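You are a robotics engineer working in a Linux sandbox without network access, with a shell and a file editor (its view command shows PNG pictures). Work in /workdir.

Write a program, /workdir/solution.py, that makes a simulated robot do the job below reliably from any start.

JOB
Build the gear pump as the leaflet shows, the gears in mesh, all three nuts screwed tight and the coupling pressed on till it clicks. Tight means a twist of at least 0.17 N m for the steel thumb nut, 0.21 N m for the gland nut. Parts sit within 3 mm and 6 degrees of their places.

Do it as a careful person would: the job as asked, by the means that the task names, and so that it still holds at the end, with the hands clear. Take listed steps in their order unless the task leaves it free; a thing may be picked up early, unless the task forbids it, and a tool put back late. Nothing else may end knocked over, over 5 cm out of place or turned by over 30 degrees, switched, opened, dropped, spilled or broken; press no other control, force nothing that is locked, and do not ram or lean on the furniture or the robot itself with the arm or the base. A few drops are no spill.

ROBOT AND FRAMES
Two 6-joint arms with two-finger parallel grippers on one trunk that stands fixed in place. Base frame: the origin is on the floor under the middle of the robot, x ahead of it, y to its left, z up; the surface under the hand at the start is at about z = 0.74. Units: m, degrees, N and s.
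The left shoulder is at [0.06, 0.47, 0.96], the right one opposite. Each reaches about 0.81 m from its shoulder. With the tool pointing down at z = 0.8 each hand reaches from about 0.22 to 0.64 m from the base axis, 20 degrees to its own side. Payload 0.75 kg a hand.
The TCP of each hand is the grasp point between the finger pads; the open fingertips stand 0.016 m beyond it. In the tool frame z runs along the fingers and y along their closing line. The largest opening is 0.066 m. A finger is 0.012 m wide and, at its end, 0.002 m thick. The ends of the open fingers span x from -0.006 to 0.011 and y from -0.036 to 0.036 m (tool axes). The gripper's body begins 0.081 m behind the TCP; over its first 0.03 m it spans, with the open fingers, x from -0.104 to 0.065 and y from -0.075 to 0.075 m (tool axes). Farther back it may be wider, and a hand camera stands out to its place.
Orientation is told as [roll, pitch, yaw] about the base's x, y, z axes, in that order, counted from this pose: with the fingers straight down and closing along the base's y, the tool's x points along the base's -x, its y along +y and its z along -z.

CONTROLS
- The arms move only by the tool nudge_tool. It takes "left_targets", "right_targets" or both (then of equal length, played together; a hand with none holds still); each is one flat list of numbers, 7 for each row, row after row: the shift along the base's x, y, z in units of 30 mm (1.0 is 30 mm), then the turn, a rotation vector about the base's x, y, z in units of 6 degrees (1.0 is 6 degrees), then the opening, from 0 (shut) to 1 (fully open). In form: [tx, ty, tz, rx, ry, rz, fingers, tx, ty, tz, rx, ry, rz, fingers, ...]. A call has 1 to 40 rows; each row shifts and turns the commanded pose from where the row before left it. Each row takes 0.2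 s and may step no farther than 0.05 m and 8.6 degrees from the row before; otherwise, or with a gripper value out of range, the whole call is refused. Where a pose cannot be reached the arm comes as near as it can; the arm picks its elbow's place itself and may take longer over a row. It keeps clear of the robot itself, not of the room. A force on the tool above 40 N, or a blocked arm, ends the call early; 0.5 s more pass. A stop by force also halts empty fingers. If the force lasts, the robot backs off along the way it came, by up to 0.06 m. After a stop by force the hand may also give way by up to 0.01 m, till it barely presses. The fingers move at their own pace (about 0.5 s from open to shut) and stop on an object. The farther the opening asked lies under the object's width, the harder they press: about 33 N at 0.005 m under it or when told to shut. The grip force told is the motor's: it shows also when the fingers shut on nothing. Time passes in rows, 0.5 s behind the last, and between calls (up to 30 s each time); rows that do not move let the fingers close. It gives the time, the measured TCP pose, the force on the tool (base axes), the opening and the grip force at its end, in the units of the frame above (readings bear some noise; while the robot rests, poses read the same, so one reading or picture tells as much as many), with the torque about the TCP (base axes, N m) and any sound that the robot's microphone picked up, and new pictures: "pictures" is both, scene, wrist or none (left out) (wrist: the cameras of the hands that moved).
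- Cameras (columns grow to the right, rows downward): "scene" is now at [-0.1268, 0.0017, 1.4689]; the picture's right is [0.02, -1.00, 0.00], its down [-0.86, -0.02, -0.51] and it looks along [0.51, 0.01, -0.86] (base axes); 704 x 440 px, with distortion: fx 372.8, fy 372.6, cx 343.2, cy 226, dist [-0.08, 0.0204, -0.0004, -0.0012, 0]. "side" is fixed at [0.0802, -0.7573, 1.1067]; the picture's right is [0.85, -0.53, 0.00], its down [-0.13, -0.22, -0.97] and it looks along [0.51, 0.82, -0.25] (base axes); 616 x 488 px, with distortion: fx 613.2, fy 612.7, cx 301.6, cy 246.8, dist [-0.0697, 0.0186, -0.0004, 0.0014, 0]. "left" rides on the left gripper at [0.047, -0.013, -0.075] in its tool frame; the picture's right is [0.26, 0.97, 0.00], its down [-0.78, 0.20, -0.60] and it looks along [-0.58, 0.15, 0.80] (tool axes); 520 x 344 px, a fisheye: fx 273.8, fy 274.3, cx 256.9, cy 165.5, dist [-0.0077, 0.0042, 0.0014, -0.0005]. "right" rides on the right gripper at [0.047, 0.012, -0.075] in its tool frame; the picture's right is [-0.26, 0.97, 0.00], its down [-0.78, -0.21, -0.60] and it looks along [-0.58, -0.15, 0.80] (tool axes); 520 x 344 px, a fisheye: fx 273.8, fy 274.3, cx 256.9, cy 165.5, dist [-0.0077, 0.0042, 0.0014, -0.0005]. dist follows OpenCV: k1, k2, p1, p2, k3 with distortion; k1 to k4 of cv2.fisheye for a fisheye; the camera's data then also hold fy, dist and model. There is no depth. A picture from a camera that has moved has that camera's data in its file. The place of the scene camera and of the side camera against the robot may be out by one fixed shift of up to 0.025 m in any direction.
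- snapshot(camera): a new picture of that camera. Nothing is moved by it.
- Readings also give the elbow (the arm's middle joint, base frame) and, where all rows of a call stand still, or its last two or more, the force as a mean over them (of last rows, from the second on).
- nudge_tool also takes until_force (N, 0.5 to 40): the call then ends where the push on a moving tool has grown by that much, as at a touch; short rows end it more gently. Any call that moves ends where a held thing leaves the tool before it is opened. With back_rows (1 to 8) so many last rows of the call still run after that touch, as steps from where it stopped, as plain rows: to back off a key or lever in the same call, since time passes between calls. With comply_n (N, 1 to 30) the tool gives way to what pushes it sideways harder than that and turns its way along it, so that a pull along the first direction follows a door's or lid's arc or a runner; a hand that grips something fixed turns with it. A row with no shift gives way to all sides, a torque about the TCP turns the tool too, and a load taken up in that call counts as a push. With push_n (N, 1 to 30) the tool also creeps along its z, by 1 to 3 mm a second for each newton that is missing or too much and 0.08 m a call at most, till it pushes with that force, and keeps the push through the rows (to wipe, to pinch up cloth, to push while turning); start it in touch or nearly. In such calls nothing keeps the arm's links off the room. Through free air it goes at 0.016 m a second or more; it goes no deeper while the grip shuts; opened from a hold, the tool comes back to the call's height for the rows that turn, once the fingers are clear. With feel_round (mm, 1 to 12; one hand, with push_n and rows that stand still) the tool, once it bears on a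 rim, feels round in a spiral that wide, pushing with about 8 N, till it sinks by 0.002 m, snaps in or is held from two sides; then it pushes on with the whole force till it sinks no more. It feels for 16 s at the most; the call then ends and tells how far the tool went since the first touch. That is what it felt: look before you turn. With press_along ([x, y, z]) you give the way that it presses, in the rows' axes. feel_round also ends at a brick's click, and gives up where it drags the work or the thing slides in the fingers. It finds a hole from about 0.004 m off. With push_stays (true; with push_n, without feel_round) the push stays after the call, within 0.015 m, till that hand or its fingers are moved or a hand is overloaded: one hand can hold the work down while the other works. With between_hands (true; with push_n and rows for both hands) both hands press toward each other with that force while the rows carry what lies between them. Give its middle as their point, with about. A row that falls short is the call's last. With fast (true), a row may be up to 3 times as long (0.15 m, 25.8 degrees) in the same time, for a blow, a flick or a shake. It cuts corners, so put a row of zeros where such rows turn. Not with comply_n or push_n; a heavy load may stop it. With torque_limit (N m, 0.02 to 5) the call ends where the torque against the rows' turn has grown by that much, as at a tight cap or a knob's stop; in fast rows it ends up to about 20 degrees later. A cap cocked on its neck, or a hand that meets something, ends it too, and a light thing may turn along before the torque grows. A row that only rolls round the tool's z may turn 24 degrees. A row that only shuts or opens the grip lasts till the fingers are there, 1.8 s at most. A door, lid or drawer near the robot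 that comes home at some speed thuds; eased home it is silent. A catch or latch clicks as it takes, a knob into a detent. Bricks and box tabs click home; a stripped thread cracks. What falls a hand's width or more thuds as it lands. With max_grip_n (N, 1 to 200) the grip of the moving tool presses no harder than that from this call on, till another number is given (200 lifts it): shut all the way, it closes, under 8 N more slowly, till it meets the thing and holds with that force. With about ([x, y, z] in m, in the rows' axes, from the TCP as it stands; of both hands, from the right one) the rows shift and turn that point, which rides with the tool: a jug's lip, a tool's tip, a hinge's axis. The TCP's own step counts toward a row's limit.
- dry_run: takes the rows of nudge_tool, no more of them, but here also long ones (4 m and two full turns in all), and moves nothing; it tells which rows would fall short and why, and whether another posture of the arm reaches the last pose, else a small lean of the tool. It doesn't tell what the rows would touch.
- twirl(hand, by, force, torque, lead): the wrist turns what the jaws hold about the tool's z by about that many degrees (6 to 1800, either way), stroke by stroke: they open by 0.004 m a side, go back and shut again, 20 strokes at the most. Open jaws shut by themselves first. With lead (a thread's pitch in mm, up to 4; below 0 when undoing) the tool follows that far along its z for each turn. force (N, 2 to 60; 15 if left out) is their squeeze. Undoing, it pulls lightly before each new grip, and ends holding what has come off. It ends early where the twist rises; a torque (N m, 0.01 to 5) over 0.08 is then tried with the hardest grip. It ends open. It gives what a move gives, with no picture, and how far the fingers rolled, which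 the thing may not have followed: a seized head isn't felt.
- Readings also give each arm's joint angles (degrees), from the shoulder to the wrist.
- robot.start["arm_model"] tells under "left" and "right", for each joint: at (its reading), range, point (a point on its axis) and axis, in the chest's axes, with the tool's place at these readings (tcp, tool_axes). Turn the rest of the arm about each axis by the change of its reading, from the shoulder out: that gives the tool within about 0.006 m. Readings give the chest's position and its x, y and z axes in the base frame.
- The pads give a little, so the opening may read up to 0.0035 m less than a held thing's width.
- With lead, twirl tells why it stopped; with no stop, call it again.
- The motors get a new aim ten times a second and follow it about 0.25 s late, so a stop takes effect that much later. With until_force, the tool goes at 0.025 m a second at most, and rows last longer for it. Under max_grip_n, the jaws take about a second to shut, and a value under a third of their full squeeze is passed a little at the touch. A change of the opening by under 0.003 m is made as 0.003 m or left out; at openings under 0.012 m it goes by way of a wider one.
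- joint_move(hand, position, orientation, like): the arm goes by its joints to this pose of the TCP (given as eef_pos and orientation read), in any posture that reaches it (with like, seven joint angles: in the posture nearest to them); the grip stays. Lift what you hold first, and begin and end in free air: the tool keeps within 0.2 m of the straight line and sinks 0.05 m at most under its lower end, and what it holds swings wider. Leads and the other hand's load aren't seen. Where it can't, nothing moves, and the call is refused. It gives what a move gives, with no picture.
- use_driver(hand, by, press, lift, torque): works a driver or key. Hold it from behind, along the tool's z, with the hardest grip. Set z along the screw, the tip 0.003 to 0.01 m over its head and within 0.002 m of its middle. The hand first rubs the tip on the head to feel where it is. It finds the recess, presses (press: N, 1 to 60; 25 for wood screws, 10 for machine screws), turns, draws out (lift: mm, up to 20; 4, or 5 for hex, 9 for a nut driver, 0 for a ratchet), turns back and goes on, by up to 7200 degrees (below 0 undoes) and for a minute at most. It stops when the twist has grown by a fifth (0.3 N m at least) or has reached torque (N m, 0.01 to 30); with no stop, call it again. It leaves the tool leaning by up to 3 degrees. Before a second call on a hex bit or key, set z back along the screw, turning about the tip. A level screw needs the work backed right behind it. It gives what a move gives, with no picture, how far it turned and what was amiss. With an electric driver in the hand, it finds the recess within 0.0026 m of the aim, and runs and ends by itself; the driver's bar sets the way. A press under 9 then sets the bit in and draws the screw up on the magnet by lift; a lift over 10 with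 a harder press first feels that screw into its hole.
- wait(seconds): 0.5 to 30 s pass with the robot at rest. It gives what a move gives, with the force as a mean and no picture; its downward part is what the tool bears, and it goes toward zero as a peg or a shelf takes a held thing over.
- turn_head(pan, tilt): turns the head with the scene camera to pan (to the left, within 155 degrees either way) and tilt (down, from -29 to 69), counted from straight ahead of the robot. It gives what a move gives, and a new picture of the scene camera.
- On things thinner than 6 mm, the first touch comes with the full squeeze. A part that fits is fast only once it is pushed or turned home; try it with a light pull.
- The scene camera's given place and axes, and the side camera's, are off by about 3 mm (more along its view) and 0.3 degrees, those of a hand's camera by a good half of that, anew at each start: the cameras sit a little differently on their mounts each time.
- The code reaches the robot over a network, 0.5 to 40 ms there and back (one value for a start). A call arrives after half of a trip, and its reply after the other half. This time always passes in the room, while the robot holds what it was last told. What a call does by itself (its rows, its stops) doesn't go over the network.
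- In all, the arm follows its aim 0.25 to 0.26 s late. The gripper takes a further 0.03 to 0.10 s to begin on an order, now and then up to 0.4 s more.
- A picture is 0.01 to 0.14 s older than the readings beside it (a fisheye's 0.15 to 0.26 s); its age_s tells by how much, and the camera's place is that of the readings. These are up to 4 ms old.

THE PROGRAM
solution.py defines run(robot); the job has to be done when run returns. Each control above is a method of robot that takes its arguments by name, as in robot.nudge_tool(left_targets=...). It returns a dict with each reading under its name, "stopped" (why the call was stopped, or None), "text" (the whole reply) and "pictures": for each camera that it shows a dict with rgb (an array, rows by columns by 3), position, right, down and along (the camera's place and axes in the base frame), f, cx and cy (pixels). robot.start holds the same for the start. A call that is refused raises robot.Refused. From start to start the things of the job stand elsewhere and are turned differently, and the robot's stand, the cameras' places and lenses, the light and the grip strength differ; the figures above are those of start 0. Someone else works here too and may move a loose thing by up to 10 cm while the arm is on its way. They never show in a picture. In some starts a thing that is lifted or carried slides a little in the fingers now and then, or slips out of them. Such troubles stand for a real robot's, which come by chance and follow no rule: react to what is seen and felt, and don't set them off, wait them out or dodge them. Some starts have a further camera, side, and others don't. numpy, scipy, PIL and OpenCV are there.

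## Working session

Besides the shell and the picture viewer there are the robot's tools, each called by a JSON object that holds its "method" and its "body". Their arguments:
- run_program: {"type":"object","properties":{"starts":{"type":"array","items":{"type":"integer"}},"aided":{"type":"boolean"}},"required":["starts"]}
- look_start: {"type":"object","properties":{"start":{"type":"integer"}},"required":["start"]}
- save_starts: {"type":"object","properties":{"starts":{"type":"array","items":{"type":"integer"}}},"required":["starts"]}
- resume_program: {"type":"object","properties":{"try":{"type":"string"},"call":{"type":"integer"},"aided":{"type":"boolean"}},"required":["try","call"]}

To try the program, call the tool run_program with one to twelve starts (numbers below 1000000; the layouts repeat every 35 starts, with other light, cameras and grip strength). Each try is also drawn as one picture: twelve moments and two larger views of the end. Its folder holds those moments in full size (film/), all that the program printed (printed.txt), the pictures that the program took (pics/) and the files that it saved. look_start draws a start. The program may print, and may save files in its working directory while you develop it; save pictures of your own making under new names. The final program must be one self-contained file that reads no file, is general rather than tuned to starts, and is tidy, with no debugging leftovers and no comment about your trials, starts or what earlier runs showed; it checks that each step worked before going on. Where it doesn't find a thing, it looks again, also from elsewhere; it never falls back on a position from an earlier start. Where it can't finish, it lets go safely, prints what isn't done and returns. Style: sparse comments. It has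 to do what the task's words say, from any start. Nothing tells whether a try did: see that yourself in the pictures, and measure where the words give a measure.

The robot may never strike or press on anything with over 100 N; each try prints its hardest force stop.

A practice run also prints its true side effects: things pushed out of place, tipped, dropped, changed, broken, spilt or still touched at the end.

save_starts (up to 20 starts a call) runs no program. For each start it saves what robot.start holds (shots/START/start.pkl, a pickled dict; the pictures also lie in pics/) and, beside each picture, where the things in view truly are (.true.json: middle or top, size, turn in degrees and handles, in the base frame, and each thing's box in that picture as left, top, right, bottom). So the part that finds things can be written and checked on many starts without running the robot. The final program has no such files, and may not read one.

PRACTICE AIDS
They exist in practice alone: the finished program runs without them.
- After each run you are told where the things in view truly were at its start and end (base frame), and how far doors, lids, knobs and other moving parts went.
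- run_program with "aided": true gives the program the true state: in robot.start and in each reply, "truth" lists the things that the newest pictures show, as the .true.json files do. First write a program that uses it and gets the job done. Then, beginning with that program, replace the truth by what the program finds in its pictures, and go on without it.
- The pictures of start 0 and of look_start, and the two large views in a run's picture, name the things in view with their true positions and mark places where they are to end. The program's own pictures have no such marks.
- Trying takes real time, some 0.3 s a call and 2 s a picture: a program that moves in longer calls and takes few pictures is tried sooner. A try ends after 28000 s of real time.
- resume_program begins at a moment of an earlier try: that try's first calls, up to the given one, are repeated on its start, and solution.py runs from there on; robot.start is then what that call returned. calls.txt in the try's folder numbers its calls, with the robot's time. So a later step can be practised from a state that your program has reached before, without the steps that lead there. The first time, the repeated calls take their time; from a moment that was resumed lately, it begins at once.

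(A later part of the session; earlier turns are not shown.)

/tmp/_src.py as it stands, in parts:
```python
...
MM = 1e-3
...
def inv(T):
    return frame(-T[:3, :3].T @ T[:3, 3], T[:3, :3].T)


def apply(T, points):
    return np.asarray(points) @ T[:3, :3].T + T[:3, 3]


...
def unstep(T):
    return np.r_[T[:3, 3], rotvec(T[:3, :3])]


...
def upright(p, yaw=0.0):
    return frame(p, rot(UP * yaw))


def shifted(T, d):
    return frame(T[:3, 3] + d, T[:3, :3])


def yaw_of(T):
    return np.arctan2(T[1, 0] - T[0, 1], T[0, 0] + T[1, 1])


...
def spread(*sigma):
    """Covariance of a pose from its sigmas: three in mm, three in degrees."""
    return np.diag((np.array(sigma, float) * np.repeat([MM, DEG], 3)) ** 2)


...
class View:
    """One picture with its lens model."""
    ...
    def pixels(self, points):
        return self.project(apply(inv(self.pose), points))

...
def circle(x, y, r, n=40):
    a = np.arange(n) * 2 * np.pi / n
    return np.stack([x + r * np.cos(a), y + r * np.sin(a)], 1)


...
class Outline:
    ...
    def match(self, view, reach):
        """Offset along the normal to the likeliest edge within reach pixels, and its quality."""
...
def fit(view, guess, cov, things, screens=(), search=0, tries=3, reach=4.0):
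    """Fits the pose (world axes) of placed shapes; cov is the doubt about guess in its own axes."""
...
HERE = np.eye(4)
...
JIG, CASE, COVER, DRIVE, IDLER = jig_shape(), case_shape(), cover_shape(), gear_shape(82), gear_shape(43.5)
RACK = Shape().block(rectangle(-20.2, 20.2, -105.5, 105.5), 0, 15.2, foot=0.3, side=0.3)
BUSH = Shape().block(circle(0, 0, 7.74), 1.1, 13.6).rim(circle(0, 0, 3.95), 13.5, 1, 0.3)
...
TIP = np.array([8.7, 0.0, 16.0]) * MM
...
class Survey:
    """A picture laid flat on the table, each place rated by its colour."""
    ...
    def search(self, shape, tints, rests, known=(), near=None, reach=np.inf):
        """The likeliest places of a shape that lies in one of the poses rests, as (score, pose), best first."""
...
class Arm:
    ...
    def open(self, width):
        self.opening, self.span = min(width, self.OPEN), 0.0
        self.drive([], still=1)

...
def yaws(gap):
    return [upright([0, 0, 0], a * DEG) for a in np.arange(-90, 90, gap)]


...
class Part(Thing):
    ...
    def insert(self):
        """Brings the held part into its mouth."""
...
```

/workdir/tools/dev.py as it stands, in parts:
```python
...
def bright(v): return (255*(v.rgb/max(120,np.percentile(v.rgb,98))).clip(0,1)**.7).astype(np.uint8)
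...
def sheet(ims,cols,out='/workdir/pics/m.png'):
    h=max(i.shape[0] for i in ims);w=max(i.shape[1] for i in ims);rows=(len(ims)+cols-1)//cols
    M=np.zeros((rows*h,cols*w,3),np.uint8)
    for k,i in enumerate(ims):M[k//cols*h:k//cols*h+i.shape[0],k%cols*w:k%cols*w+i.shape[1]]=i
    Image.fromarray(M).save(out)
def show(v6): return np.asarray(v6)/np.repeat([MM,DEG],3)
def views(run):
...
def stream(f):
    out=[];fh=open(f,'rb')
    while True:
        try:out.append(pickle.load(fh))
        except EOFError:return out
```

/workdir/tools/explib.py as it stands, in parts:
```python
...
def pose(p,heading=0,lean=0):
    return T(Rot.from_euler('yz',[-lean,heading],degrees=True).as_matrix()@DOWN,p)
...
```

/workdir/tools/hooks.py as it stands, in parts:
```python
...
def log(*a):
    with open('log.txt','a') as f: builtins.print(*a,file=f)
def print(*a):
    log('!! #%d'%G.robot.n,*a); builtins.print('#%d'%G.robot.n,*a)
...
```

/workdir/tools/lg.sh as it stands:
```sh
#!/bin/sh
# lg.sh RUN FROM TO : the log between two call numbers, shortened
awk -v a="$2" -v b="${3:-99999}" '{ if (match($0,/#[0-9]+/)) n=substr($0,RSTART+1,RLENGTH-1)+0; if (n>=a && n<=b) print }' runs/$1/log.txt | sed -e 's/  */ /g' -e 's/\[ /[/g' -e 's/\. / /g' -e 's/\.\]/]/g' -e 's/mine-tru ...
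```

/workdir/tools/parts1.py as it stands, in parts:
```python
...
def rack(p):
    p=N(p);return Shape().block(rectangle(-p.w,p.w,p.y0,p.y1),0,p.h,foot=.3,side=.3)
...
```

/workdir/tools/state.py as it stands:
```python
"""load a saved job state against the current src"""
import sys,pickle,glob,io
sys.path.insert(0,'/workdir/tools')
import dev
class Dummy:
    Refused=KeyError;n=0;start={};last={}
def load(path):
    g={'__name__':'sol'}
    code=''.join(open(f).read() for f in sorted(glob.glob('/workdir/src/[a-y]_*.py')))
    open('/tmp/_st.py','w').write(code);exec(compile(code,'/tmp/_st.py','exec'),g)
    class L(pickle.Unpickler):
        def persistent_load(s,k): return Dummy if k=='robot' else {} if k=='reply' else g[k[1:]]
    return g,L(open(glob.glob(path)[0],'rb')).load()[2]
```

```bash
cd /workdir && tools/lg.sh 047_start0 105 222 | grep -v "fit #... jig" | cut -c1-150
```

```text
 fit #105 held bush [-0 -0 0.1 1.7 -0.9 0 ] 0.32 9 pic 34 near 0.32 far 0.56 lean 38.9 T [0 12] foot 37 tilt 2 yaw 53.0 | d [0.4 0 -1.3]
 release #105 bush
 fit #109 shade [0 0 0 0 0 0] 0.00 0 pic 36 -> 0.0 T [0 12] foot 28 tilt 0 yaw 54.0 | d [0 0.5 -0.2]
STEP dowel pin #109 t165
 take #109 dowel pin left heading 33 lean 48 put -58 [572.7 198.1 0.1]
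 fit #114 spot dowel pin [-0.1 -0.3 -0.1 -0 -0 0 ] 0.27 9 pic 37 NO T [10 172] foot 2 tilt 0 yaw -90.0 | d [0.1 0.5 -0.4]
 fit #117 spot dowel pin [-0.4 -0.3 0 -0 -0 -0 ] 0.36 17 pic 38 NO T [10 172] foot 2 tilt 0 yaw -90.0 | d [0.1 0.5 -0.4]
 fit #119 spot dowel pin [0.2 0.1 0.3 -0 0 0 ] 0.70 36 pic 39 ok T [10 172] foot 2 tilt 0 yaw -90.0 | d [0.3 0.6 -0.1]
 shut #120 [-0.7 -0.9 -1.6] w 6.7 32.9
 fit #123 held dowel pin [-0.2 0 -0.1 0.2 0.5 -0 ] 0.64 19 pic 40 near 0.64 far 0.67 lean 48.5 T [10 173] foot 50 tilt 1 yaw -90.0 | d [0.3 0.1 -0.8]
 insert #123 dowel pin
 #127 line/hover [-1.5 0 27.9] [0 3.7 -0.1] F [-4 2 3]
 fit #128 held dowel pin [-0.4 -0 -0.2 0 0.7 0 ] 0.92 28 pic 42 near 0.92 far 0.92 lean 49.1 T [13 -34] foot 70 tilt 3 yaw 180.0 | d [0.6 -0.5 -1.6]
 #129 line/insert [-5.3 -0.3 18.5] [0.1 4.1 -0.1] F [17 -12 -7]
 #130 line/hover [-5.2 -0.9 10.8] [-0.1 3.8 0.1] F [1 -1 4]
 fit #131 held dowel pin [-0.2 0.1 0 0 0.2 0 ] 0.87 26 pic 44 near 0.87 far 0.87 lean 49.3 T [11 -32] foot 53 tilt 3 yaw 180.0 | d [0 -0.7 -1.3]
 #132 line/rake [-5.5 -0.3 4.6] [-0.3 4.2 0 ] F [-13 9 3]
 #133 rake/insert [-3.1 1.3 -0.2] [0.1 3.8 0 ] F [-12 8 5]
 #134 slide/rake [-1.5 1.8 -0.1] [0.2 3.5 0.1] F [-13 10 4]
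 #135 slide/rake [0.2 2 -0.4] [0.2 3.4 0.3] F [-12 9 4]
 #136 ease/rake [0.2 2 -0.4] [0.2 3.4 0.3] F [-6 5 4]
 #137 ease/rake [0.2 2 -0.4] [0.2 3.4 0.3] F [-5 6 4]
 #138 slide/rake [0.4 2 -0.5] [0.2 3.4 0.3] F [-5 5 5]
 #139 ease/rake [1.6 2 -0.4] [0.2 3 0.6] F [1 0 6]
 #140 ease/rake [1 1.5 -0.4] [0.5 3.4 0.4] F [-11 8 4]
 #141 slide/rake [2.6 0.9 -0.1] [0.2 3.3 0.3] F [-13 10 5]
 #142 ease/rake [3.8 0.8 -0.3] [0.1 2.9 0.5] F [-6 5 5]
 #143 ease/rake [3.5 0.1 -0.1] [-0 3.2 0.4] F [-13 10 5]
 #144 line/rise [2.5 -1.2 5.2] [-0.3 3.6 0.2] F [6 -4 -6]
 #145 line/insert [-4.5 0.2 16.8] [-0.2 4 0 ] F [15 -12 -6]
 #146 line/hover [-5.5 -0.2 10.9] [-0.2 4.2 -0.1] F [2 -1 3]
 fit #147 held dowel pin [-0.2 0.1 0 0.2 0.3 0 ] 0.85 26 pic 46 near 0.85 far 0.85 lean 49.5 T [11 -32] foot 53 tilt 3 yaw 180.0 | d [0.4 -0.3 -0.5]
 #148 line/rake [-5.2 -0.9 4.5] [-0 4 -0.4] F [2 -2 2]
 #149 rake/insert [-2.5 0.6 -0.3] [-0.2 3.8 0 ] F [-12 9 6]
 #150 slide/rake [-0.9 0.8 -0.4] [-0.1 3.6 0.1] F [-12 10 6]
 #151 ease/rake [0 -0.2 -2.1] [-0.1 3.7 -0 ] F [-13 8 3]
 #152 level/insert [2.6 0.5 -0.2] [0.2 -0.4 0.1] F [14 -9 -4]
 #153 settle/insert [3.5 0.7 -0.2] [-0.1 -0.6 0 ] F [-2 1 8]
 #154 settle/insert [1.4 1.3 -0 ] [-0 -0.6 0.2] F [9 -7 -4]
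 #155 settle/insert [2.2 1.8 -0.3] [0.3 -0.6 1.2] F [-6 4 7]
 #156 settle/insert [2.8 1 -0.3] [0.4 -0.6 -0.9] F [14 -10 -5]
 fit #157 held dowel pin [-0.1 0.1 0.2 0.2 0.2 -0 ] 0.82 24 pic 47 near 0.82 far 0.82 lean 49.5 T [16 -37] foot 42 tilt 2 yaw 179.0 | d [0.1 -0.7 -0 ]
 #158 line/rise [2.2 0.8 5.9] [0.5 -0.5 -1 ] F [13 -10 -8]
 #159 line/insert [-6.4 0.9 15.8] [-0.1 3.9 0.2] F [1 -0 -6]
 #160 line/hover [-4.9 1.5 11.2] [0.2 3.8 0.1] F [-12 8 4]
 fit #161 held dowel pin [-0.2 0 -0 0 0.3 0 ] 0.83 25 pic 49 near 0.83 far 0.81 lean 49.8 T [13 -32] foot 53 tilt 3 yaw 180.0 | d [0.2 -0.4 -0.4]
 #162 line/rake [-6.4 0.2 0.8] [-0 4.6 -0.2] F [-11 8 3]
 #163 rake/insert [-2.7 0.8 -0.1] [0.1 3.8 -0.2] F [-4 3 4]
 #164 slide/rake [-0.6 1.6 -0.2] [0.1 3.5 -0.1] F [-14 9 4]
 #165 ease/rake [-0.5 1.6 -0.2] [0 3.5 -0.1] F [-13 8 5]
 #166 ease/rake [-0.4 1.6 -0.1] [0.1 3.5 -0.1] F [-8 6 5]
 #167 slide/rake [0.4 1.9 -0.2] [0.1 3.5 -0.1] F [-13 9 4]
 #168 ease/rake [0.5 1.9 -0.2] [0.1 3.5 -0.1] F [-12 9 4]
 #169 ease/rake [0.6 1.9 -0.2] [0.1 3.5 -0.2] F [-12 8 4]
 #170 slide/rake [1.3 2.2 -0.2] [0.1 3.4 -0.1] F [-13 9 5]
 #171 ease/rake [2 2.4 -0.3] [0.2 3.1 0 ] F [3 -2 5]
 #172 ease/rake [1.9 2.4 -0.2] [0.1 3.4 0 ] F [-13 9 5]
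 #173 slide/rake [2.5 2.6 -0.2] [0.2 3.4 0 ] F [-14 9 5]
 #174 ease/rake [2.7 2.7 -0.2] [0.2 3.3 -0 ] F [-5 3 5]
 #175 ease/rake [2.8 2.6 -0.3] [0.2 3.4 0 ] F [-12 9 5]
 #176 line/rise [4.8 3.2 9.5] [0.4 2.9 -0 ] F [17 -11 -8]
 #177 line/insert [-4.9 0.1 18 ] [-0.2 3.8 0.4] F [16 -11 -6]
 #178 line/hover [-7.2 -1 7.7] [-0.2 4.3 0.2] F [-6 4 2]
 fit #179 held dowel pin [-0.2 0 -0.2 -0.1 0.2 0 ] 0.79 24 pic 51 near 0.79 far 0.80 lean 50.0 T [10 -31] foot 49 tilt 3 yaw -180.0 | d [0 -0.3 -0.9]
 #180 line/rake [-2.6 0.2 6.7] [0.2 3.5 -0.1] F [-4 2 2]
 #181 rake/insert [-3.6 -0.4 -0.5] [-0 3.9 -0.1] F [-12 8 6]
 #182 slide/rake [-1.7 -0 -0.6] [0 3.7 -0 ] F [-13 10 4]
 #183 slide/rake [-0.6 -0.3 -1.7] [0 3.7 0.1] F [-13 9 5]
 #184 level/insert [1.1 -0.1 -0.9] [-0 -0.1 0.1] F [10 -6 -2]
 #185 settle/insert [2 0.8 -0.8] [0.1 -0.9 0.2] F [5 -3 6]
 #186 settle/insert [0.9 2.4 -0.3] [0.3 -0.6 -0 ] F [13 -9 -5]
 #187 settle/insert [1.2 2.5 -0.4] [0 -0.3 1 ] F [-3 2 8]
 #188 settle/insert [1.2 1.1 -0.8] [0.2 -0.7 -1 ] F [5 -3 5]
 fit #189 held dowel pin [-0.2 -0 0.6 -0 0.2 -0 ] 0.83 24 pic 52 near 0.70 far 0.83 lean 50.2 T [16 -36] foot 42 tilt 2 yaw 179.0 | d [-0.7 -0.2 -0.2]
 #190 line/rise [0.7 1.5 7.4] [0.2 -0.4 -0.8] F [14 -10 -8]
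 #191 line/insert [-7.1 2.2 17.1] [-0 4 0.2] F [2 -1 -6]
 #192 line/hover [-5.4 2 10 ] [-0.1 4 0.2] F [-13 9 3]
 fit #193 held dowel pin [-0.2 0 -0.1 0.1 0.2 0 ] 0.77 23 pic 54 near 0.77 far 0.77 lean 50.3 T [14 -31] foot 51 tilt 2 yaw -180.0 | d [0 -0.3 -0.2]
 #194 line/rake [-5.3 2.4 5.5] [0.2 3.9 0 ] F [2 -2 3]
 #195 rake/insert [-3.4 2.7 0.2] [0.2 3.7 0.1] F [-11 8 6]
 #196 slide/rake [-2.5 3 0.1] [0.1 3.5 0.1] F [-10 7 6]
 #197 slide/rake [0.2 3.6 0.2] [0.3 3.3 0.2] F [-13 9 5]
 #198 ease/rake [0.6 3.5 0.2] [0.1 3.2 0.6] F [-5 5 5]
 #199 ease/rake [0.4 3.3 0.2] [0.2 3.3 0.4] F [-9 6 5]
 #200 slide/rake [0.4 3.1 0.2] [0.2 3.4 0.3] F [-13 10 5]
 #201 ease/rake [0.4 3 0.1] [0.2 3.5 0.1] F [-11 9 8]
 #202 ease/rake [2 3 0.3] [0.2 3.5 0.1] F [-6 4 4]
 #203 slide/rake [2.8 2.7 0.2] [0.3 3.4 0.1] F [-6 4 5]
 #204 ease/rake [2.9 2.6 0.2] [0.3 3.4 0.1] F [-8 6 5]
 #205 ease/rake [2.9 2.7 0.2] [0.3 3.4 0.1] F [-8 6 6]
 #206 line/rise [3.2 3 8.6] [0.5 3.1 0.1] F [12 -8 -8]
 #207 line/insert [-4.6 -0.5 18.8] [0.1 3.9 0.1] F [15 -11 -6]
 #208 line/hover [-5.6 -0.8 8.5] [0 4.3 0.1] F [2 -1 3]
 fit #209 held dowel pin [-0.1 0.1 0.1 0.1 -0 0 ] 0.77 23 pic 56 near 0.77 far 0.74 lean 50.3 T [11 -33] foot 50 tilt 3 yaw -180.0 | d [0 0.2 0.2]
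 #210 line/rake [-5.3 -1.1 3.7] [0 4.1 0 ] F [1 0 4]
 #211 rake/insert [-3.5 -2.2 0.4] [0.1 3.8 0.1] F [-6 5 4]
 #212 slide/rake [-2.1 -1.7 0.2] [0.1 3.6 0.1] F [-12 10 5]
 #213 slide/rake [-1 -0.6 -1.8] [0.1 3.7 0.2] F [-12 10 4]
 #214 level/insert [-0.7 -0.5 -5.4] [0.1 0.2 -0 ] F [14 -10 -6]
 #215 settle/insert [-0.8 -0.7 -9.9] [0 0.1 -0 ] F [-9 6 4]
 #216 settle/insert [-0.3 -0.5 -13.8] [0.1 -0 0 ] F [-4 2 7]
 fit #217 held dowel pin [0 0 0 0 0 0] 0.00 0 pic 57 near 0.00 far 0.00 lean 50.3 T [14 -36] foot 28 tilt 2 yaw -180.0 | d [-0.6 -0 -0.9]
 release #217 dowel pin
 fit #221 height dowel pin [-0 -0.2 0.4 0.2 0 0 ] 0.77 28 pic 59 -> 0.4 T [14 -36] foot 28 tilt 0 yaw -180.0 | d [-0.3 -0 0.4]
STEP dowel pin #221 t302
 take #221 dowel pin left heading 49 lean 40 put -53 [572.6 246.1 0.1]
```

```bash
cd /workdir && ls runs/047_start20/pics | grep scene; cat tools/dev.py; cat src/b_vision.py; cat /tmp/mc_small.txt | wc -l; grep -c FAIL /tmp/mc_small.txt;  grep FAIL /tmp/mc_small.txt | head -40
```

```text
000_scene.json
000_scene.png
008_scene.json
008_scene.png
110_scene.json
110_scene.png
120_scene.json
120_scene.png
import sys,pickle,glob,json,os
sys.path.insert(0,'/workdir/tools')
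def load_src(pattern='[a-y]_*.py'):
    g={}
    code=''.join(open(f).read() for f in sorted(glob.glob('/workdir/src/'+pattern)))
    open('/tmp/_src.py','w').write(code)
    exec(compile(code,'/tmp/_src.py','exec'),g);return g
globals().update({k:v for k,v in load_src().items() if not k.startswith('__')})
from PIL import Image
np.set_printoptions(precision=2,suppress=True,linewidth=200)
def bright(v): return (255*(v.rgb/max(120,np.percentile(v.rgb,98))).clip(0,1)**.7).astype(np.uint8)
def draw(v,items,scale=2,crop=None,mask=True,text=''):
    im=bright(v)
    if mask: im[v.free==0]=(im[v.free==0]*[.8,.8,1]).astype(np.uint8)
    x0,y0,x1,y1=crop or (0,0,im.shape[1],im.shape[0])
    im=cv2.resize(im[y0:y1,x0:x1],None,fx=scale,fy=scale,interpolation=cv2.INTER_CUBIC)
    for it in items:
        pose,things=it[:2];screens=it[2] if len(it)>2 else ()
        T=inv(v.pose)@pose;o=Outline(v,T,things,[(s,inv(pose)@p) for s,p in screens])
        if not len(o):continue
        off,q=o.match(v,1.5)
        for u,a,b in zip(o.uv,off,q):
            c=(0,255,0) if abs(a)<.8 and b>.4 else (255,0,0)
            p=((u-[x0,y0])+.5)*scale-.5
            cv2.circle(im,(int(p[0]*16),int(p[1]*16)),int(8*max(1,scale*.5)),c,-1,cv2.LINE_AA,4)
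    cv2.putText(im,text,(3,14),0,.5,(255,255,0),1,cv2.LINE_AA)
    return im
def sheet(ims,cols,out='/workdir/pics/m.png'):
    h=max(i.shape[0] for i in ims);w=max(i.shape[1] for i in ims);rows=(len(ims)+cols-1)//cols
    M=np.zeros((rows*h,cols*w,3),np.uint8)
    for k,i in enumerate(ims):M[k//cols*h:k//cols*h+i.shape[0],k%cols*w:k%cols*w+i.shape[1]]=i
    Image.fromarray(M).save(out)
def show(v6): return np.asarray(v6)/np.repeat([MM,DEG],3)
def views(run):
    ims={}
    for f in glob.glob(f'/workdir/runs/{run}/pics/*.png'):
        rgb=np.array(Image.open(f).convert('RGB'));ims[int(rgb.sum(dtype=float))]=f
    out=[];fh=open(f'/workdir/runs/{run}/views.pkl','rb')
    while True:
        try:m=pickle.load(fh)
        except EOFError:break
        f=ims.get(m['sum'])
        if f is None:continue
        def make(f=f,m=m):
            p=json.load(open(f[:-4]+'.json'));p['rgb']=np.array(Image.open(f).convert('RGB'));v=View(p);v.pose=m['pose']
            if 'lens' in m:
                for hull in finger_hulls(m['width']):v.cover(apply(inv(m['lens']),hull))
            return v
        m['view']=make;m['file']=f;out.append(m)
    return out
def stream(f):
    out=[];fh=open(f,'rb')
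    while True:
        try:out.append(pickle.load(fh))
        except EOFError:return out

# ---------------------------------------------------------------- pictures

class View:
    """One picture with its lens model."""

    def __init__(self, picture):
        self.rgb = np.asarray(picture["rgb"], np.float32)
        self.focal = np.array([picture["f"], picture.get("fy", picture["f"])])
        self.centre = np.array([picture["cx"], picture["cy"]])
        self.dist = np.r_[np.asarray(picture.get("dist", []), float), np.zeros(5)]
        self.fisheye = picture.get("model") == "fisheye"
        u, _, v = np.linalg.svd(np.array([picture[k] for k in ("right", "down", "along")], float).T)
        self.pose = frame(picture["position"], u @ v)
        self.free = np.zeros(self.rgb.shape[:2], np.uint8)
        self.free[3:-3, 3:-3] = 1
        soft = np.sqrt(cv2.GaussianBlur(self.rgb, (0, 0), 0.7) + 8)
        soft *= 10 / np.percentile(soft, 75, axis=(0, 1))
        self.dx = cv2.Scharr(soft.astype(np.float32), -1, 1, 0) / 32
        self.dy = cv2.Scharr(soft.astype(np.float32), -1, 0, 1) / 32
        self.noise = float(np.median(np.abs(self.dx))) * 1.5 + 0.005

    def project(self, X):
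        d = self.dist
        if self.fisheye:
            r = np.hypot(X[..., 0], X[..., 1]) + 1e-12
            a = np.arctan2(r, X[..., 2])
            xy = X[..., :2] * (a * np.polyval([*d[3::-1], 1], a * a) / r)[..., None]
        else:
            xy = X[..., :2] / np.maximum(X[..., 2:], 1e-3)
            xy = xy + self._radial(xy)
        return xy * self.focal + self.centre

    def _radial(self, xy):
        d, x, y = self.dist, xy[..., 0], xy[..., 1]
        r2 = np.minimum(x * x + y * y, 3.0)
        k = r2 * (d[0] + r2 * (d[1] + r2 * d[4]))
        return np.stack([x * k + 2 * d[2] * x * y + d[3] * (r2 + 2 * x * x),
                         y * k + 2 * d[3] * x * y + d[2] * (r2 + 2 * y * y)], -1)

    def rays(self, uv):
        bent = (np.asarray(uv, float) - self.centre) / self.focal
        if self.fisheye:
            r = np.linalg.norm(bent, axis=-1, keepdims=True) + 1e-12
            a = r
            for _ in range(5):
                a = r / np.polyval([*self.dist[3::-1], 1], a * a)
            return np.concatenate([bent / r * np.sin(a), np.cos(a)], -1)
        xy = bent
        for _ in range(10):
            xy = bent - self._radial(xy)
        return unit(np.concatenate([xy, np.ones_like(xy[..., :1])], -1))

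    def pixels(self, points):
        return self.project(apply(inv(self.pose), points))

    def on_level(self, uv, z):
        ray = self.rays(uv) @ self.pose[:3, :3].T
        return self.pose[:3, 3] + ray * (z - self.pose[2, 3]) / np.minimum(ray[..., 2:], -1e-3)

    def sample(self, image, uv, mode=cv2.INTER_LINEAR):
        uv = np.asarray(uv, np.float32)
        flat = uv.reshape(-1, uv.shape[-2], 2) if uv.ndim > 2 else uv[None]
        out = cv2.remap(image, flat[..., 0], flat[..., 1], mode)
        return out.reshape(uv.shape[:-1] + image.shape[2:])

    def is_free(self, uv):
        return self.sample(self.free, uv, cv2.INTER_NEAREST) > 0

    def cover(self, X, margin=3):
        """Marks the picture of the convex hull of X (camera axes) as hidden."""
        i, j = np.triu_indices(len(X), 1)
        t = np.linspace(0, 1, 7)[:, None, None]
        X = (X[i] * t + X[j] * (1 - t)).reshape(-1, 3)
        hull = cv2.convexHull(np.round(self.project(X[X[:, 2] > 0])).astype(np.int32))
        cv2.fillConvexPoly(self.free, hull, 0)
        cv2.polylines(self.free, [hull], True, 0, 2 * margin)

    def contrast(self, uv, normal, sign):
        """Edge strength across normal; sign says whether the far side is brighter (0: either)."""
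        g = (self.sample(self.dx, uv, cv2.INTER_CUBIC) * normal[..., :1]
             + self.sample(self.dy, uv, cv2.INTER_CUBIC) * normal[..., 1:])
        return np.where(g.sum(-1) * sign < 0, 0, np.linalg.norm(g, axis=-1)) * self.is_free(uv)


# ---------------------------------------------------------------- shapes and their fit

def circle(x, y, r, n=40):
    a = np.arange(n) * 2 * np.pi / n
    return np.stack([x + r * np.cos(a), y + r * np.sin(a)], 1)


class Shape:
    """Edges and convex blocks of a thing, given in mm; outlines run anticlockwise."""

    def __init__(self):
        self.edges = np.zeros((0, 8))
        self.blocks = []
        self.cloud = np.zeros((0, 3))

    def line(self, points, sign=0, weight=1.0, closed=True, gap=1.0):
        points = np.asarray(points, float)
        if closed:
            points = np.vstack([points, points[:1]])
        along = np.r_[0, np.cumsum(np.linalg.norm(np.diff(points, axis=0), axis=1))]
        n = max(3, int(along[-1] / gap))
        s = (np.arange(n) + 0.5) * along[-1] / n
        k = np.searchsorted(along, s) - 1
        tangent = unit(points[k + 1] - points[k])
        at = points[k] + tangent * (s - along[k])[:, None]
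        self.edges = np.vstack([self.edges, np.c_[at * MM, tangent, np.full(n, sign), np.full(n, weight)]])
        return self

    def rim(self, outline, z, sign=0, weight=1.0):
        return self.line(np.c_[outline, np.full(len(outline), z)], sign, weight)

    def block(self, outline, z0, z1, top=1.0, foot=1.0, side=1.0):
        for z, weight in ((z1, top), (z0, foot)):
            if weight:
                self.rim(outline, z, weight=weight)
        outline = outline * MM
        run = np.roll(outline, -1, 0) - outline
        normal = unit(np.c_[run[:, 1], -run[:, 0]])
        planes = np.vstack([np.c_[normal, np.zeros(len(run)), (normal * outline).sum(1)],
                            [0, 0, 1, z1 * MM], [0, 0, -1, -z0 * MM]])
        self.blocks.append((outline, planes, z0 * MM, z1 * MM, side))
        grid = np.mgrid[tuple(slice(a, b, 4 * MM) for a, b in zip(outline.min(0), outline.max(0)))].reshape(2, -1).T
        top = grid[(grid @ normal.T < planes[:-2, 3]).all(1)]
        wall = np.vstack([p + np.outer(np.arange(0, 1, min(1, 3 * MM / np.linalg.norm(d))), d) for p, d in zip(outline, run)])
        wall = wall[::max(1, int(2 * MM * len(wall) / np.linalg.norm(run, axis=1).sum()))]
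        self.cloud = np.vstack([self.cloud, np.c_[top, np.full(len(top), z1 * MM)]]
                               + [np.c_[wall, np.full(len(wall), z * MM)] for z in np.arange(z1, z0, -4.0)])
        return self

    def outline_from(self, eye):
        """All edges, with the blocks' upright silhouettes as they are seen from eye."""
        rows = [self.edges]
        for outline, planes, z0, z1, side in self.blocks:
            facing = planes[:-2, :3] @ eye > planes[:-2, 3]
            for k in np.nonzero(facing != np.roll(facing, 1))[0] if side else ():
                z = np.arange(z0 + MM, z1 - 0.9 * MM, MM)
                rows.append(np.array([[*outline[k], h, 0, 0, 1, 0, side] for h in z]).reshape(-1, 8))
        return np.vstack(rows)

    def hides(self, eye, points):
        hidden = np.zeros(len(points), bool)
        for _, planes, *_ in self.blocks:
            start = planes[:, :3] @ eye - planes[:, 3] + 0.15 * MM
            rate = (points - eye) @ planes[:, :3].T
            t = -start / np.where(np.abs(rate) < 1e-12, 1e-12, rate)
            enter = np.where(rate < 0, t, 0).max(1)
            hidden |= enter < np.minimum(np.where(rate >= 0, t, 1).min(1), 1)
        return hidden


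class Outline:
    """The visible edge points of some placed shapes, in the frame that is being fitted."""

    def __init__(self, view, T, things, screens=(), spacing=2.5):
        eye = inv(T)[:3, 3]
        rows = []
        for shape, place in things:
            e = shape.outline_from(apply(inv(place), eye))
            rows.append(np.c_[apply(place, e[:, :3]), e[:, 3:6] @ place[:3, :3].T, e[:, 6:]])
        e = np.vstack(rows)
        X = apply(T, e[:, :3])
        uv = view.project(X)
        run = view.project(apply(T, e[:, :3] + e[:, 3:6] * MM)) - uv
        length = np.linalg.norm(run, axis=1)
        keep = view.is_free(uv) & (X[:, 2] > 0.01)
        keep &= np.diff(np.floor(np.cumsum(np.minimum(length / spacing, 1))), prepend=0) > 0
        for shape, place in [*things, *screens]:
            k = np.nonzero(keep)[0]
            keep[k] = ~shape.hides(apply(inv(place), eye), apply(inv(place), e[k, :3]))
        self.points, self.sign, self.weight = e[keep, :3], e[keep, 6], e[keep, 7]
        self.uv, self.tangent = uv[keep], unit(run[keep])
        self.normal = np.c_[-self.tangent[:, 1], self.tangent[:, 0]]

    def __len__(self):
        return len(self.points)

    def slopes(self, view, T):
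        """Picture motion of each point for a small step of the frame."""
        moved = [view.project(apply(T @ step(d), self.points)) for d in np.eye(6) * 1e-5]
        return (np.stack(moved, -1) - self.uv[..., None]) / 1e-5

    def match(self, view, reach):
        """Offset along the normal to the likeliest edge within reach pixels, and its quality."""
        s = np.arange(-reach - 1, reach + 1.01, 0.5)
        uv = self.uv[:, None] + s[:, None] * self.normal[:, None]
        g = np.mean([view.contrast(uv + t * self.tangent[:, None], self.normal[:, None], self.sign[:, None])
                     for t in (-1.0, 0.0, 1.0)], 0)
        a, b, c = g[:, :-2], g[:, 1:-1], g[:, 2:]
        quality = b * b / (b * b + (5 * view.noise) ** 2) * ((b > a) & (b >= c) & (np.minimum(a, c) > 0))
        k = (quality * b ** 0.3 * np.exp(-(s[1:-1] / reach) ** 2)).argmax(1)
        i = np.arange(len(k))
        a, b, c = a[i, k], b[i, k], c[i, k]
        return s[1:-1][k] + 0.25 * (a - c) / np.minimum(a - 2 * b + c, -1e-9), quality[i, k]

    def shifts(self, view, reach, count):
        """The picture shifts at which the outline lies best on edges."""
        s = np.arange(-reach, reach + 0.1, 1.0)
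        grid = np.stack(np.meshgrid(s, s), -1).reshape(-1, 2)
        k = np.unique(np.linspace(0, len(self) - 1, 250).astype(int))
        g = view.contrast(self.uv[k, None] + grid, self.normal[k, None], self.sign[k, None])
        score = (self.weight[k] @ (g / (g + 8 * view.noise))).reshape(len(s), len(s))
        score = cv2.GaussianBlur(score, (0, 0), 0.8)
        peaks = np.nonzero((score == ndimage.maximum_filter(score, 5)).ravel())[0]
        return grid[peaks[np.argsort(-score.ravel()[peaks])[:count]]]


class Fit:
    """A fitted pose; info is what the picture tells of it, support the share of edges found."""

    def __init__(self, pose, info=np.zeros((6, 6)), support=0.0, count=0.0, strain=0.0):
        self.pose, self.info, self.support, self.count, self.strain = pose, info, support, count, strain


def fit(view, guess, cov, things, screens=(), search=0, tries=3, reach=4.0):
    """Fits the pose (world axes) of placed shapes; cov is the doubt about guess in its own axes."""
    T0 = inv(view.pose) @ guess
    prior = np.linalg.inv(cov + np.eye(6) * 1e-12)

    def outline(T):
        back = inv(view.pose @ T)
        return Outline(view, T, things, [(shape, back @ place) for shape, place in screens])

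    def settle(T):
        for r in (reach, reach, (reach + 2) / 2, 2.0, 1.5, 1.5):
            o = outline(T)
            if len(o) < 8:
                return Fit(guess)
            offset, quality = o.match(view, r)
            J = np.einsum("ni,nij->nj", o.normal, o.slopes(view, T))
            off, d = unstep(inv(T0) @ T), np.zeros(6)
            for width in (r, r / 2, r / 3, r / 3):
                w = o.weight * quality / (1 + ((offset - J @ d) / width) ** 2) ** 2
                info = (J.T * w) @ J / 0.8 ** 2
                d = np.linalg.solve(info + prior, (J.T * w) @ offset / 0.8 ** 2 - prior @ off)
            T = T @ step(d)
        found = (o.weight * quality) @ (np.abs(offset - J @ d) < 0.8)
        return Fit(view.pose @ T, info, found / o.weight.sum(), found, (off + d) @ prior @ (off + d))

    starts = [T0]
    o = outline(T0)
    if search and len(o) >= 8:
        J = o.slopes(view, T0).reshape(-1, 6)
        gain = np.linalg.solve(J.T @ J * 10 / len(o) + prior, J.T * 10 / len(o))
        starts += [T0 @ step(gain @ np.tile(s, len(o))) for s in o.shifts(view, search, tries)]
    return max((settle(T) for T in starts), key=lambda f: f.count * f.support - 0.5 * f.strain)

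735
0
```

```bash
cd /workdir && cat > /tmp/t7.py <<'E'
import sys;sys.path.insert(0,'/workdir/tools')
from dev import *
import state
g,job=state.load('runs/047_start20/states/0085*');B=job.bench
ims=[]
for f in('008','110','120'):
    f='runs/047_start20/pics/%s_scene.png'%f
    p=json.load(open(f[:-4]+'.json'));p['rgb']=np.array(Image.open(f).convert('RGB'));v=View(p);v.pose=shifted(v.pose,B.eye_shift)
    S=Survey(v);known=[(JIG,B.jig.pose),(RACK,B.rack.pose)]
    for score,guess in S.search(CASE,['grey'],yaws(6),known)[:3]:
        print(round(score,2),show(unstep(guess))[[0,1,5]],[[round(fit(v,guess@upright([0,0,0],a),spread(3,3,.5,.2,.2,4),[(sh,HERE)],search=2,reach=2).support,2) for a in(0,np.pi)] for sh in(CASE,COVER)])
    print([(round(s,2),(q[:2,3]/MM).round()) for s,q in S.search(BUSH,['black'],[HERE],known)])
    im=bright(v).copy();u=v.pixels(np.array([[.4875,-.56,.748]]))[0];cv2.circle(im,(int(u[0]),int(u[1])),8,(255,0,0),1);ims.append(im)
sheet(ims[1:],2)
# bush grips
for r in sorted(glob.glob('runs/04[567]_start*')):
    out=[];last=-9
    for m in stream(r+'/views.pkl'):
        if m['name']=='held bush':
            if m['call']>last+22 or not out: out.append([])
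            last=m['call'];P=m['found']@m['things'][0][1];t=apply(inv(P)@m['tool'],TIP)/MM
            if len(out[-1])<3:out[-1].append(round(t[2],1))
    print(r[5:],out)
E
python3 /tmp/t7.py 2>&1 | sed 's/np.float64//g; s/np.float32//g' | cut -c1-200
```

```text
0.7 [ 673.5 -174.5   12. ] [[(0.61), (0.51)], [(0.69), (0.59)]]
0.6 [ 487.5 -105.5   -6. ] [[(0.83), (0.7)], [(0.7), (0.54)]]
0.21 [736.5 335.5 -72. ] [[(0.25), (0.26)], [(0.21), (0.23)]]
[((0.53), array([ 488., -560.])), ((0.46), array([531., 230.])), ((0.44), array([464., 146.])), ((0.24), array([489., 581.]))]
0.69 [ 672.  -174.5   12. ] [[(0.63), (0.49)], [(0.67), (0.56)]]
0.59 [ 487.5 -107.    -6. ] [[(0.84), (0.69)], [(0.72), (0.53)]]
0.21 [736.5 335.5 -72. ] [[(0.25), (0.28)], [(0.2), (0.24)]]
[((0.43), array([464., 146.])), ((0.36), array([501., 599.])), ((0.26), array([ 491., -560.])), ((0.09), array([516., 595.]))]
0.7 [ 673.5 -174.5   12. ] [[(0.66), (0.47)], [(0.63), (0.58)]]
0.59 [ 487.5 -107.    -6. ] [[(0.84), (0.7)], [(0.7), (0.53)]]
0.21 [736.5 335.5 -72. ] [[(0.22), (0.25)], [(0.23), (0.24)]]
[((0.43), array([464., 146.])), ((0.32), array([504., 599.])), ((0.11), array([486., 599.])), ((0.05), array([518., 593.]))]
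045_start0 [[(5.6), (5.9), (5.9)]]
045_start1 [[(5.5), (5.2), (5.7)]]
045_start2 [[(4.7), (4.9), (4.8)]]
045_start3 [[(3.6), (3.9), (4.1)]]
045_start4 [[(5.2), (5.9), (5.6)]]
045_start5 [[(5.5), (4.4), (6.4)]]
045_start6 [[(5.4), (5.0), (5.5)]]
045_start7 []
045_start8 [[(5.2), (4.8), (5.2)]]
045_start9 []
046_start0 [[(4.0), (4.3), (4.5)], [(5.1), (6.7), (6.9)]]
046_start10 [[(5.8), (5.5), (6.0)]]
046_start11 [[(5.0), (4.8), (5.3)]]
046_start12 [[(4.4), (4.4), (4.4)]]
046_start13 [[(4.2), (4.5), (4.4)], [(4.8), (4.9), (5.1)]]
046_start14 [[(5.9), (5.9), (5.8)]]
046_start15 [[(5.7), (5.4), (5.9)]]
046_start16 [[(4.8), (5.1), (5.4)]]
046_start5 [[(4.6), (4.5), (4.8)]]
046_start7 [[(8.0), (8.1), (8.0)]]
046_start8 [[(6.3), (5.6), (6.3)]]
046_start9 [[(4.5), (4.6), (4.6)]]
047_start0 [[(4.9), (4.8), (5.0)]]
047_start13 [[(4.0), (4.2), (4.4)]]
047_start14 [[(5.6), (5.6), (5.8)]]
047_start17 [[(6.0), (5.9), (6.1)], [(5.6), (5.6), (5.6)]]
047_start18 [[(5.8), (6.4), (6.0)]]
047_start19 [[(5.5), (5.0), (6.1)]]
047_start20 [[(3.6), (3.4), (3.2)], [(3.2), (3.1), (3.2)], [(3.8), (3.9), (3.8)]]
047_start5 [[(5.5), (5.8), (5.7)]]
```

View /workdir/pics/m.png

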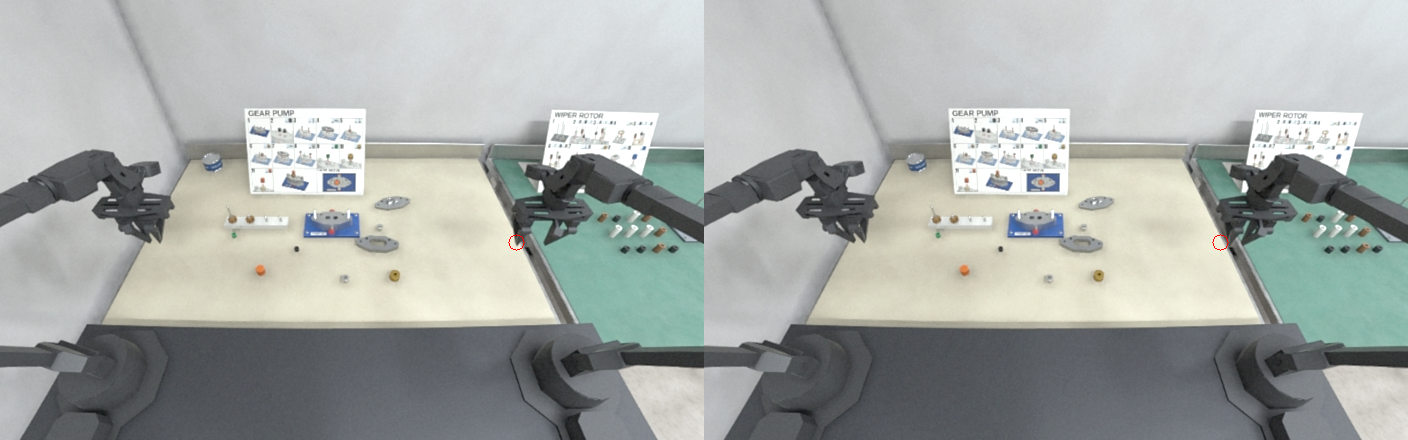

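```bash
cd /workdir && cat > tools/lev.py <<'E'
import sys,re,glob,numpy as np
rows={}
for d in sorted(sum([glob.glob(f'/workdir/runs/{r}_start*') for r in sys.argv[1:]],[])):
    prev=None;k=0
    for l in open(d+'/log.txt'):
        if l.startswith('STEP'):name=l[5:].split(' #')[0];k+=1
        m=re.match(r'\s+#(\d+) (\S+)\s+\[(.*?)\] \[(.*?)\] F \[(.*?)\]',l)
        if m:
            v=np.array(m[3].split(),float)
            if m[2].startswith('level'):rows.setdefault((k,name),[]).append('%s:%s %s>%s'%(d[-11:].split('/')[-1].replace('_start','.'),m[1],prev,v))
            prev=v
for k in sorted(rows):
    print(k,len(rows[k]))
    for r in rows[k]:
        a,b=[np.array(x.strip('[]').split(),float) for x in r.split(' ',1)[1].split('>')]
        if b[2]>a[2]+.6:print('    ',r)
E
python3 tools/lev.py 046 047; python3 tools/dj.py 047_start0 149 153;  python3 tools/dj.py 047_start0 182 185; python3 tools/dj.py 047_start0 212 215; cat tools/dj.py
```

```text
(1, 'bush') 20
(2, 'bush') 27
     047.20:249 [-2.3 -0.4 -2.7]>[ 0.2 -3.5  0.5]
(3, 'dowel pin') 22
     047.0:152 [ 0.  -0.2 -2.1]>[ 2.6  0.5 -0.2]
     047.0:184 [-0.6 -0.3 -1.7]>[ 1.1 -0.1 -0.9]
(4, 'dowel pin') 19
(6, 'drive gear') 12
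(7, 'idler gear') 12
     046.8:325 [-2.5  1.2 -1.2]>[ 0.8 -1.  -0.3]
149 rake/inse q [ 60.00  50.20  30.70] dq [-0.02  1.16 -1.25 -0.20] lead [ 0.03 -0.66  0.05 -0.89] m [-1.46 -0.51 -0.21] h [ 1.02  0.34  0.17] F [-12   9   6]
150 slide/rak q [ 60.30  49.70  30.70] dq [ 0.04  0.30 -0.48 -0.06] lead [ 0.06 -0.60 -0.11 -0.62] m [-1.46 -0.51 -0.21] h [ 1.02  0.34  0.17] F [-12  10   6]
151 ease/rake q [ 60.70  49.30  30.70] dq [ 0.13  0.36 -0.42  0.04] lead [-0.06 -0.96  0.25 -0.66] m [-1.46 -0.51 -0.21] h [ 1.02  0.34  0.17] F [-13   8   3]
152 level/ins q [ 59.30  54.00  25.20] dq [-0.29 -1.38  4.69 -5.52] lead [-0.13 -2.23  0.36 -0.45] m [-1.44 -0.51 -0.19] h [ 1.01  0.34  0.17] F [14 -9 -4]
153 settle/in q [ 59.50  53.60  25.40] dq [-0.10  0.23 -0.35  0.21] lead [-0.04 -0.46  0.57 -0.53] m [-1.45 -0.51 -0.19] h [ 1.02  0.34  0.17] F [-2  1  8]
182 slide/rak q [ 60.00  50.60  29.90] dq [ 0.03  0.41 -0.70  0.04] lead [ 0.25 -0.64 -0.15 -0.60] m [-1.56 -0.46 -0.16] h [ 1.03  0.32  0.16] F [-13  10   4]
183 slide/rak q [ 60.30  50.10  30.00] dq [ 0.10  0.36 -0.54  0.10] lead [ 0.24 -0.65 -0.22 -0.52] m [-1.57 -0.46 -0.16] h [ 1.03  0.32  0.16] F [-13   9   5]
184 level/ins q [ 59.10  54.70  24.90] dq [-0.36 -1.27  4.61 -5.08] lead [-0.10 -2.21  0.06 -0.52] m [-1.55 -0.45 -0.13] h [ 1.02  0.32  0.16] F [10 -6 -2]
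185 settle/in q [ 59.00  55.20  24.00] dq [-0.05 -0.04  0.53 -0.93] lead [-0.05 -0.19 -0.29  0.33] m [-1.55 -0.45 -0.13] h [ 1.02  0.32  0.16] F [ 5 -3  6]
212 slide/rak q [ 59.70  51.30  29.20] dq [-0.00  0.32 -0.50 -0.00] lead [ 0.10 -0.28 -0.80 -0.09] m [-1.60 -0.42 -0.11] h [ 1.03  0.33  0.16] F [-12  10   5]
213 slide/rak q [ 60.30  50.40  29.50] dq [-0.03  0.61 -0.89  0.29] lead [ 0.18 -0.51 -0.59 -0.15] m [-1.60 -0.42 -0.11] h [ 1.03  0.33  0.16] F [-12  10   4]
214 level/ins q [ 59.40  55.00  24.60] dq [-0.40 -0.91  4.55 -4.89] lead [-0.10 -2.40 -0.27 -0.29] m [-1.58 -0.41 -0.08] h [ 1.02  0.33  0.16] F [ 14 -10  -6]
215 settle/in q [ 59.90  55.00  24.20] dq [-0.03  0.47  0.06 -0.37] lead [-0.10 -0.57  0.12 -0.39] m [-1.58 -0.41 -0.08] h [ 1.02  0.33  0.16] F [-9  6  4]
import sys,pickle,numpy as np
np.set_printoptions(precision=2,suppress=True,linewidth=220,floatmode='fixed',sign=' ')
D=np.pi/180
fh=open(f'/workdir/runs/{sys.argv[1]}/drive.pkl','rb');a,b=int(sys.argv[2]),int(sys.argv[3]);last=None
while True:
    try:d=pickle.load(fh)
    except EOFError:break
    if a<=d['n']<=b and d['rows']:
        dq=(d['q']-last['q'])/D if last else np.zeros(6)
        k=[0,1,2,4]
        print(d['n'],d['by'][:9].ljust(9),'q',(d['q']/D)[[1,2,4]].round(1),'dq',dq[k],'lead',((d['aim']-d['q'])/D)[k],'m',(d['m']/D)[[1,2,4]],'h',(d['h']/D)[[1,2,4]],'F',d['F'].round().astype(int))
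    last=d
```

```bash
cd /workdir && cat tools/sub.py; cat > /tmp/t8.py <<'E'
import sys;sys.path.insert(0,'/workdir/tools')
from dev import *
for r in ('046_start0','046_start5','046_start9','046_start13','046_start16'):
    seen={}
    for m in views(r):
        if m['name'] in('spot gear case','spot cover') and m['support']>.45:
            v=m['view']();d=np.linalg.norm(v.pose[:3,3]-m['found'][:3,3])
            if not .15<d<.23:continue
            seen[m['name']]=seen.get(m['name'],0)+1
            if seen[m['name']]>4:continue
            out=[]
            for sh in (CASE,COVER):
                for a in(0,np.pi):
                    P=upright([*m['found'][:2,3],m['found'][2,3]],yaw_of(m['found'])+a)
                    f=fit(v,P,spread(6,6,1.8,.6,.6,3),[(sh,HERE)],(),22,4);out.append('%.2f/%d'%(f.support,f.count))
            print(r,m['name'],m['call'],round(d,2),out)
E
python3 /tmp/t8.py
```

```text
def sub(f,a,b,n=1):
    f='/workdir/'+f;s=open(f).read();assert a in s,(f,a);assert n!=1 or s.count(a)==1,(f,a,s.count(a));open(f,'w').write(s.replace(a,b))
046_start0 spot gear case 265 0.16 ['0.84/221', '0.67/155', '0.59/183', '0.44/131']
046_start0 spot gear case 294 0.16 ['0.83/237', '0.67/194', '0.59/193', '0.42/132']
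046_start0 spot cover 413 0.16 ['0.63/174', '0.52/134', '0.75/246', '0.43/137']
046_start0 spot cover 435 0.15 ['0.70/122', '0.59/103', '0.79/193', '0.53/134']
046_start0 spot cover 464 0.17 ['0.64/185', '0.47/132', '0.73/253', '0.47/155']
046_start5 spot gear case 282 0.15 ['0.86/220', '0.73/164', '0.60/181', '0.48/137']
046_start5 spot gear case 313 0.16 ['0.89/239', '0.69/185', '0.61/192', '0.48/142']
046_start5 spot cover 498 0.16 ['0.73/205', '0.57/148', '0.79/265', '0.53/166']
046_start9 spot gear case 186 0.15 ['0.83/214', '0.69/153', '0.59/178', '0.47/133']
046_start9 spot gear case 205 0.15 ['0.84/220', '0.70/156', '0.60/185', '0.46/131']
046_start9 spot gear case 234 0.16 ['0.75/209', '0.63/175', '0.61/195', '0.47/147']
046_start13 spot gear case 195 0.16 ['0.93/226', '0.79/172', '0.64/188', '0.52/143']
046_start13 spot gear case 224 0.16 ['0.78/219', '0.64/179', '0.61/198', '0.47/148']
046_start13 spot cover 362 0.15 ['0.72/192', '0.61/149', '0.83/268', '0.51/161']
046_start13 spot cover 384 0.15 ['0.77/128', '0.64/107', '0.84/193', '0.59/133']
046_start13 spot cover 413 0.16 ['0.69/200', '0.53/145', '0.77/262', '0.52/169']
046_start16 spot gear case 180 0.15 ['0.84/208', '0.70/154', '0.56/166', '0.45/128']
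046_start16 spot gear case 209 0.17 ['0.80/221', '0.68/189', '0.62/196', '0.45/140']
046_start16 spot cover 356 0.15 ['0.72/126', '0.60/104', '0.74/182', '0.55/130']
```

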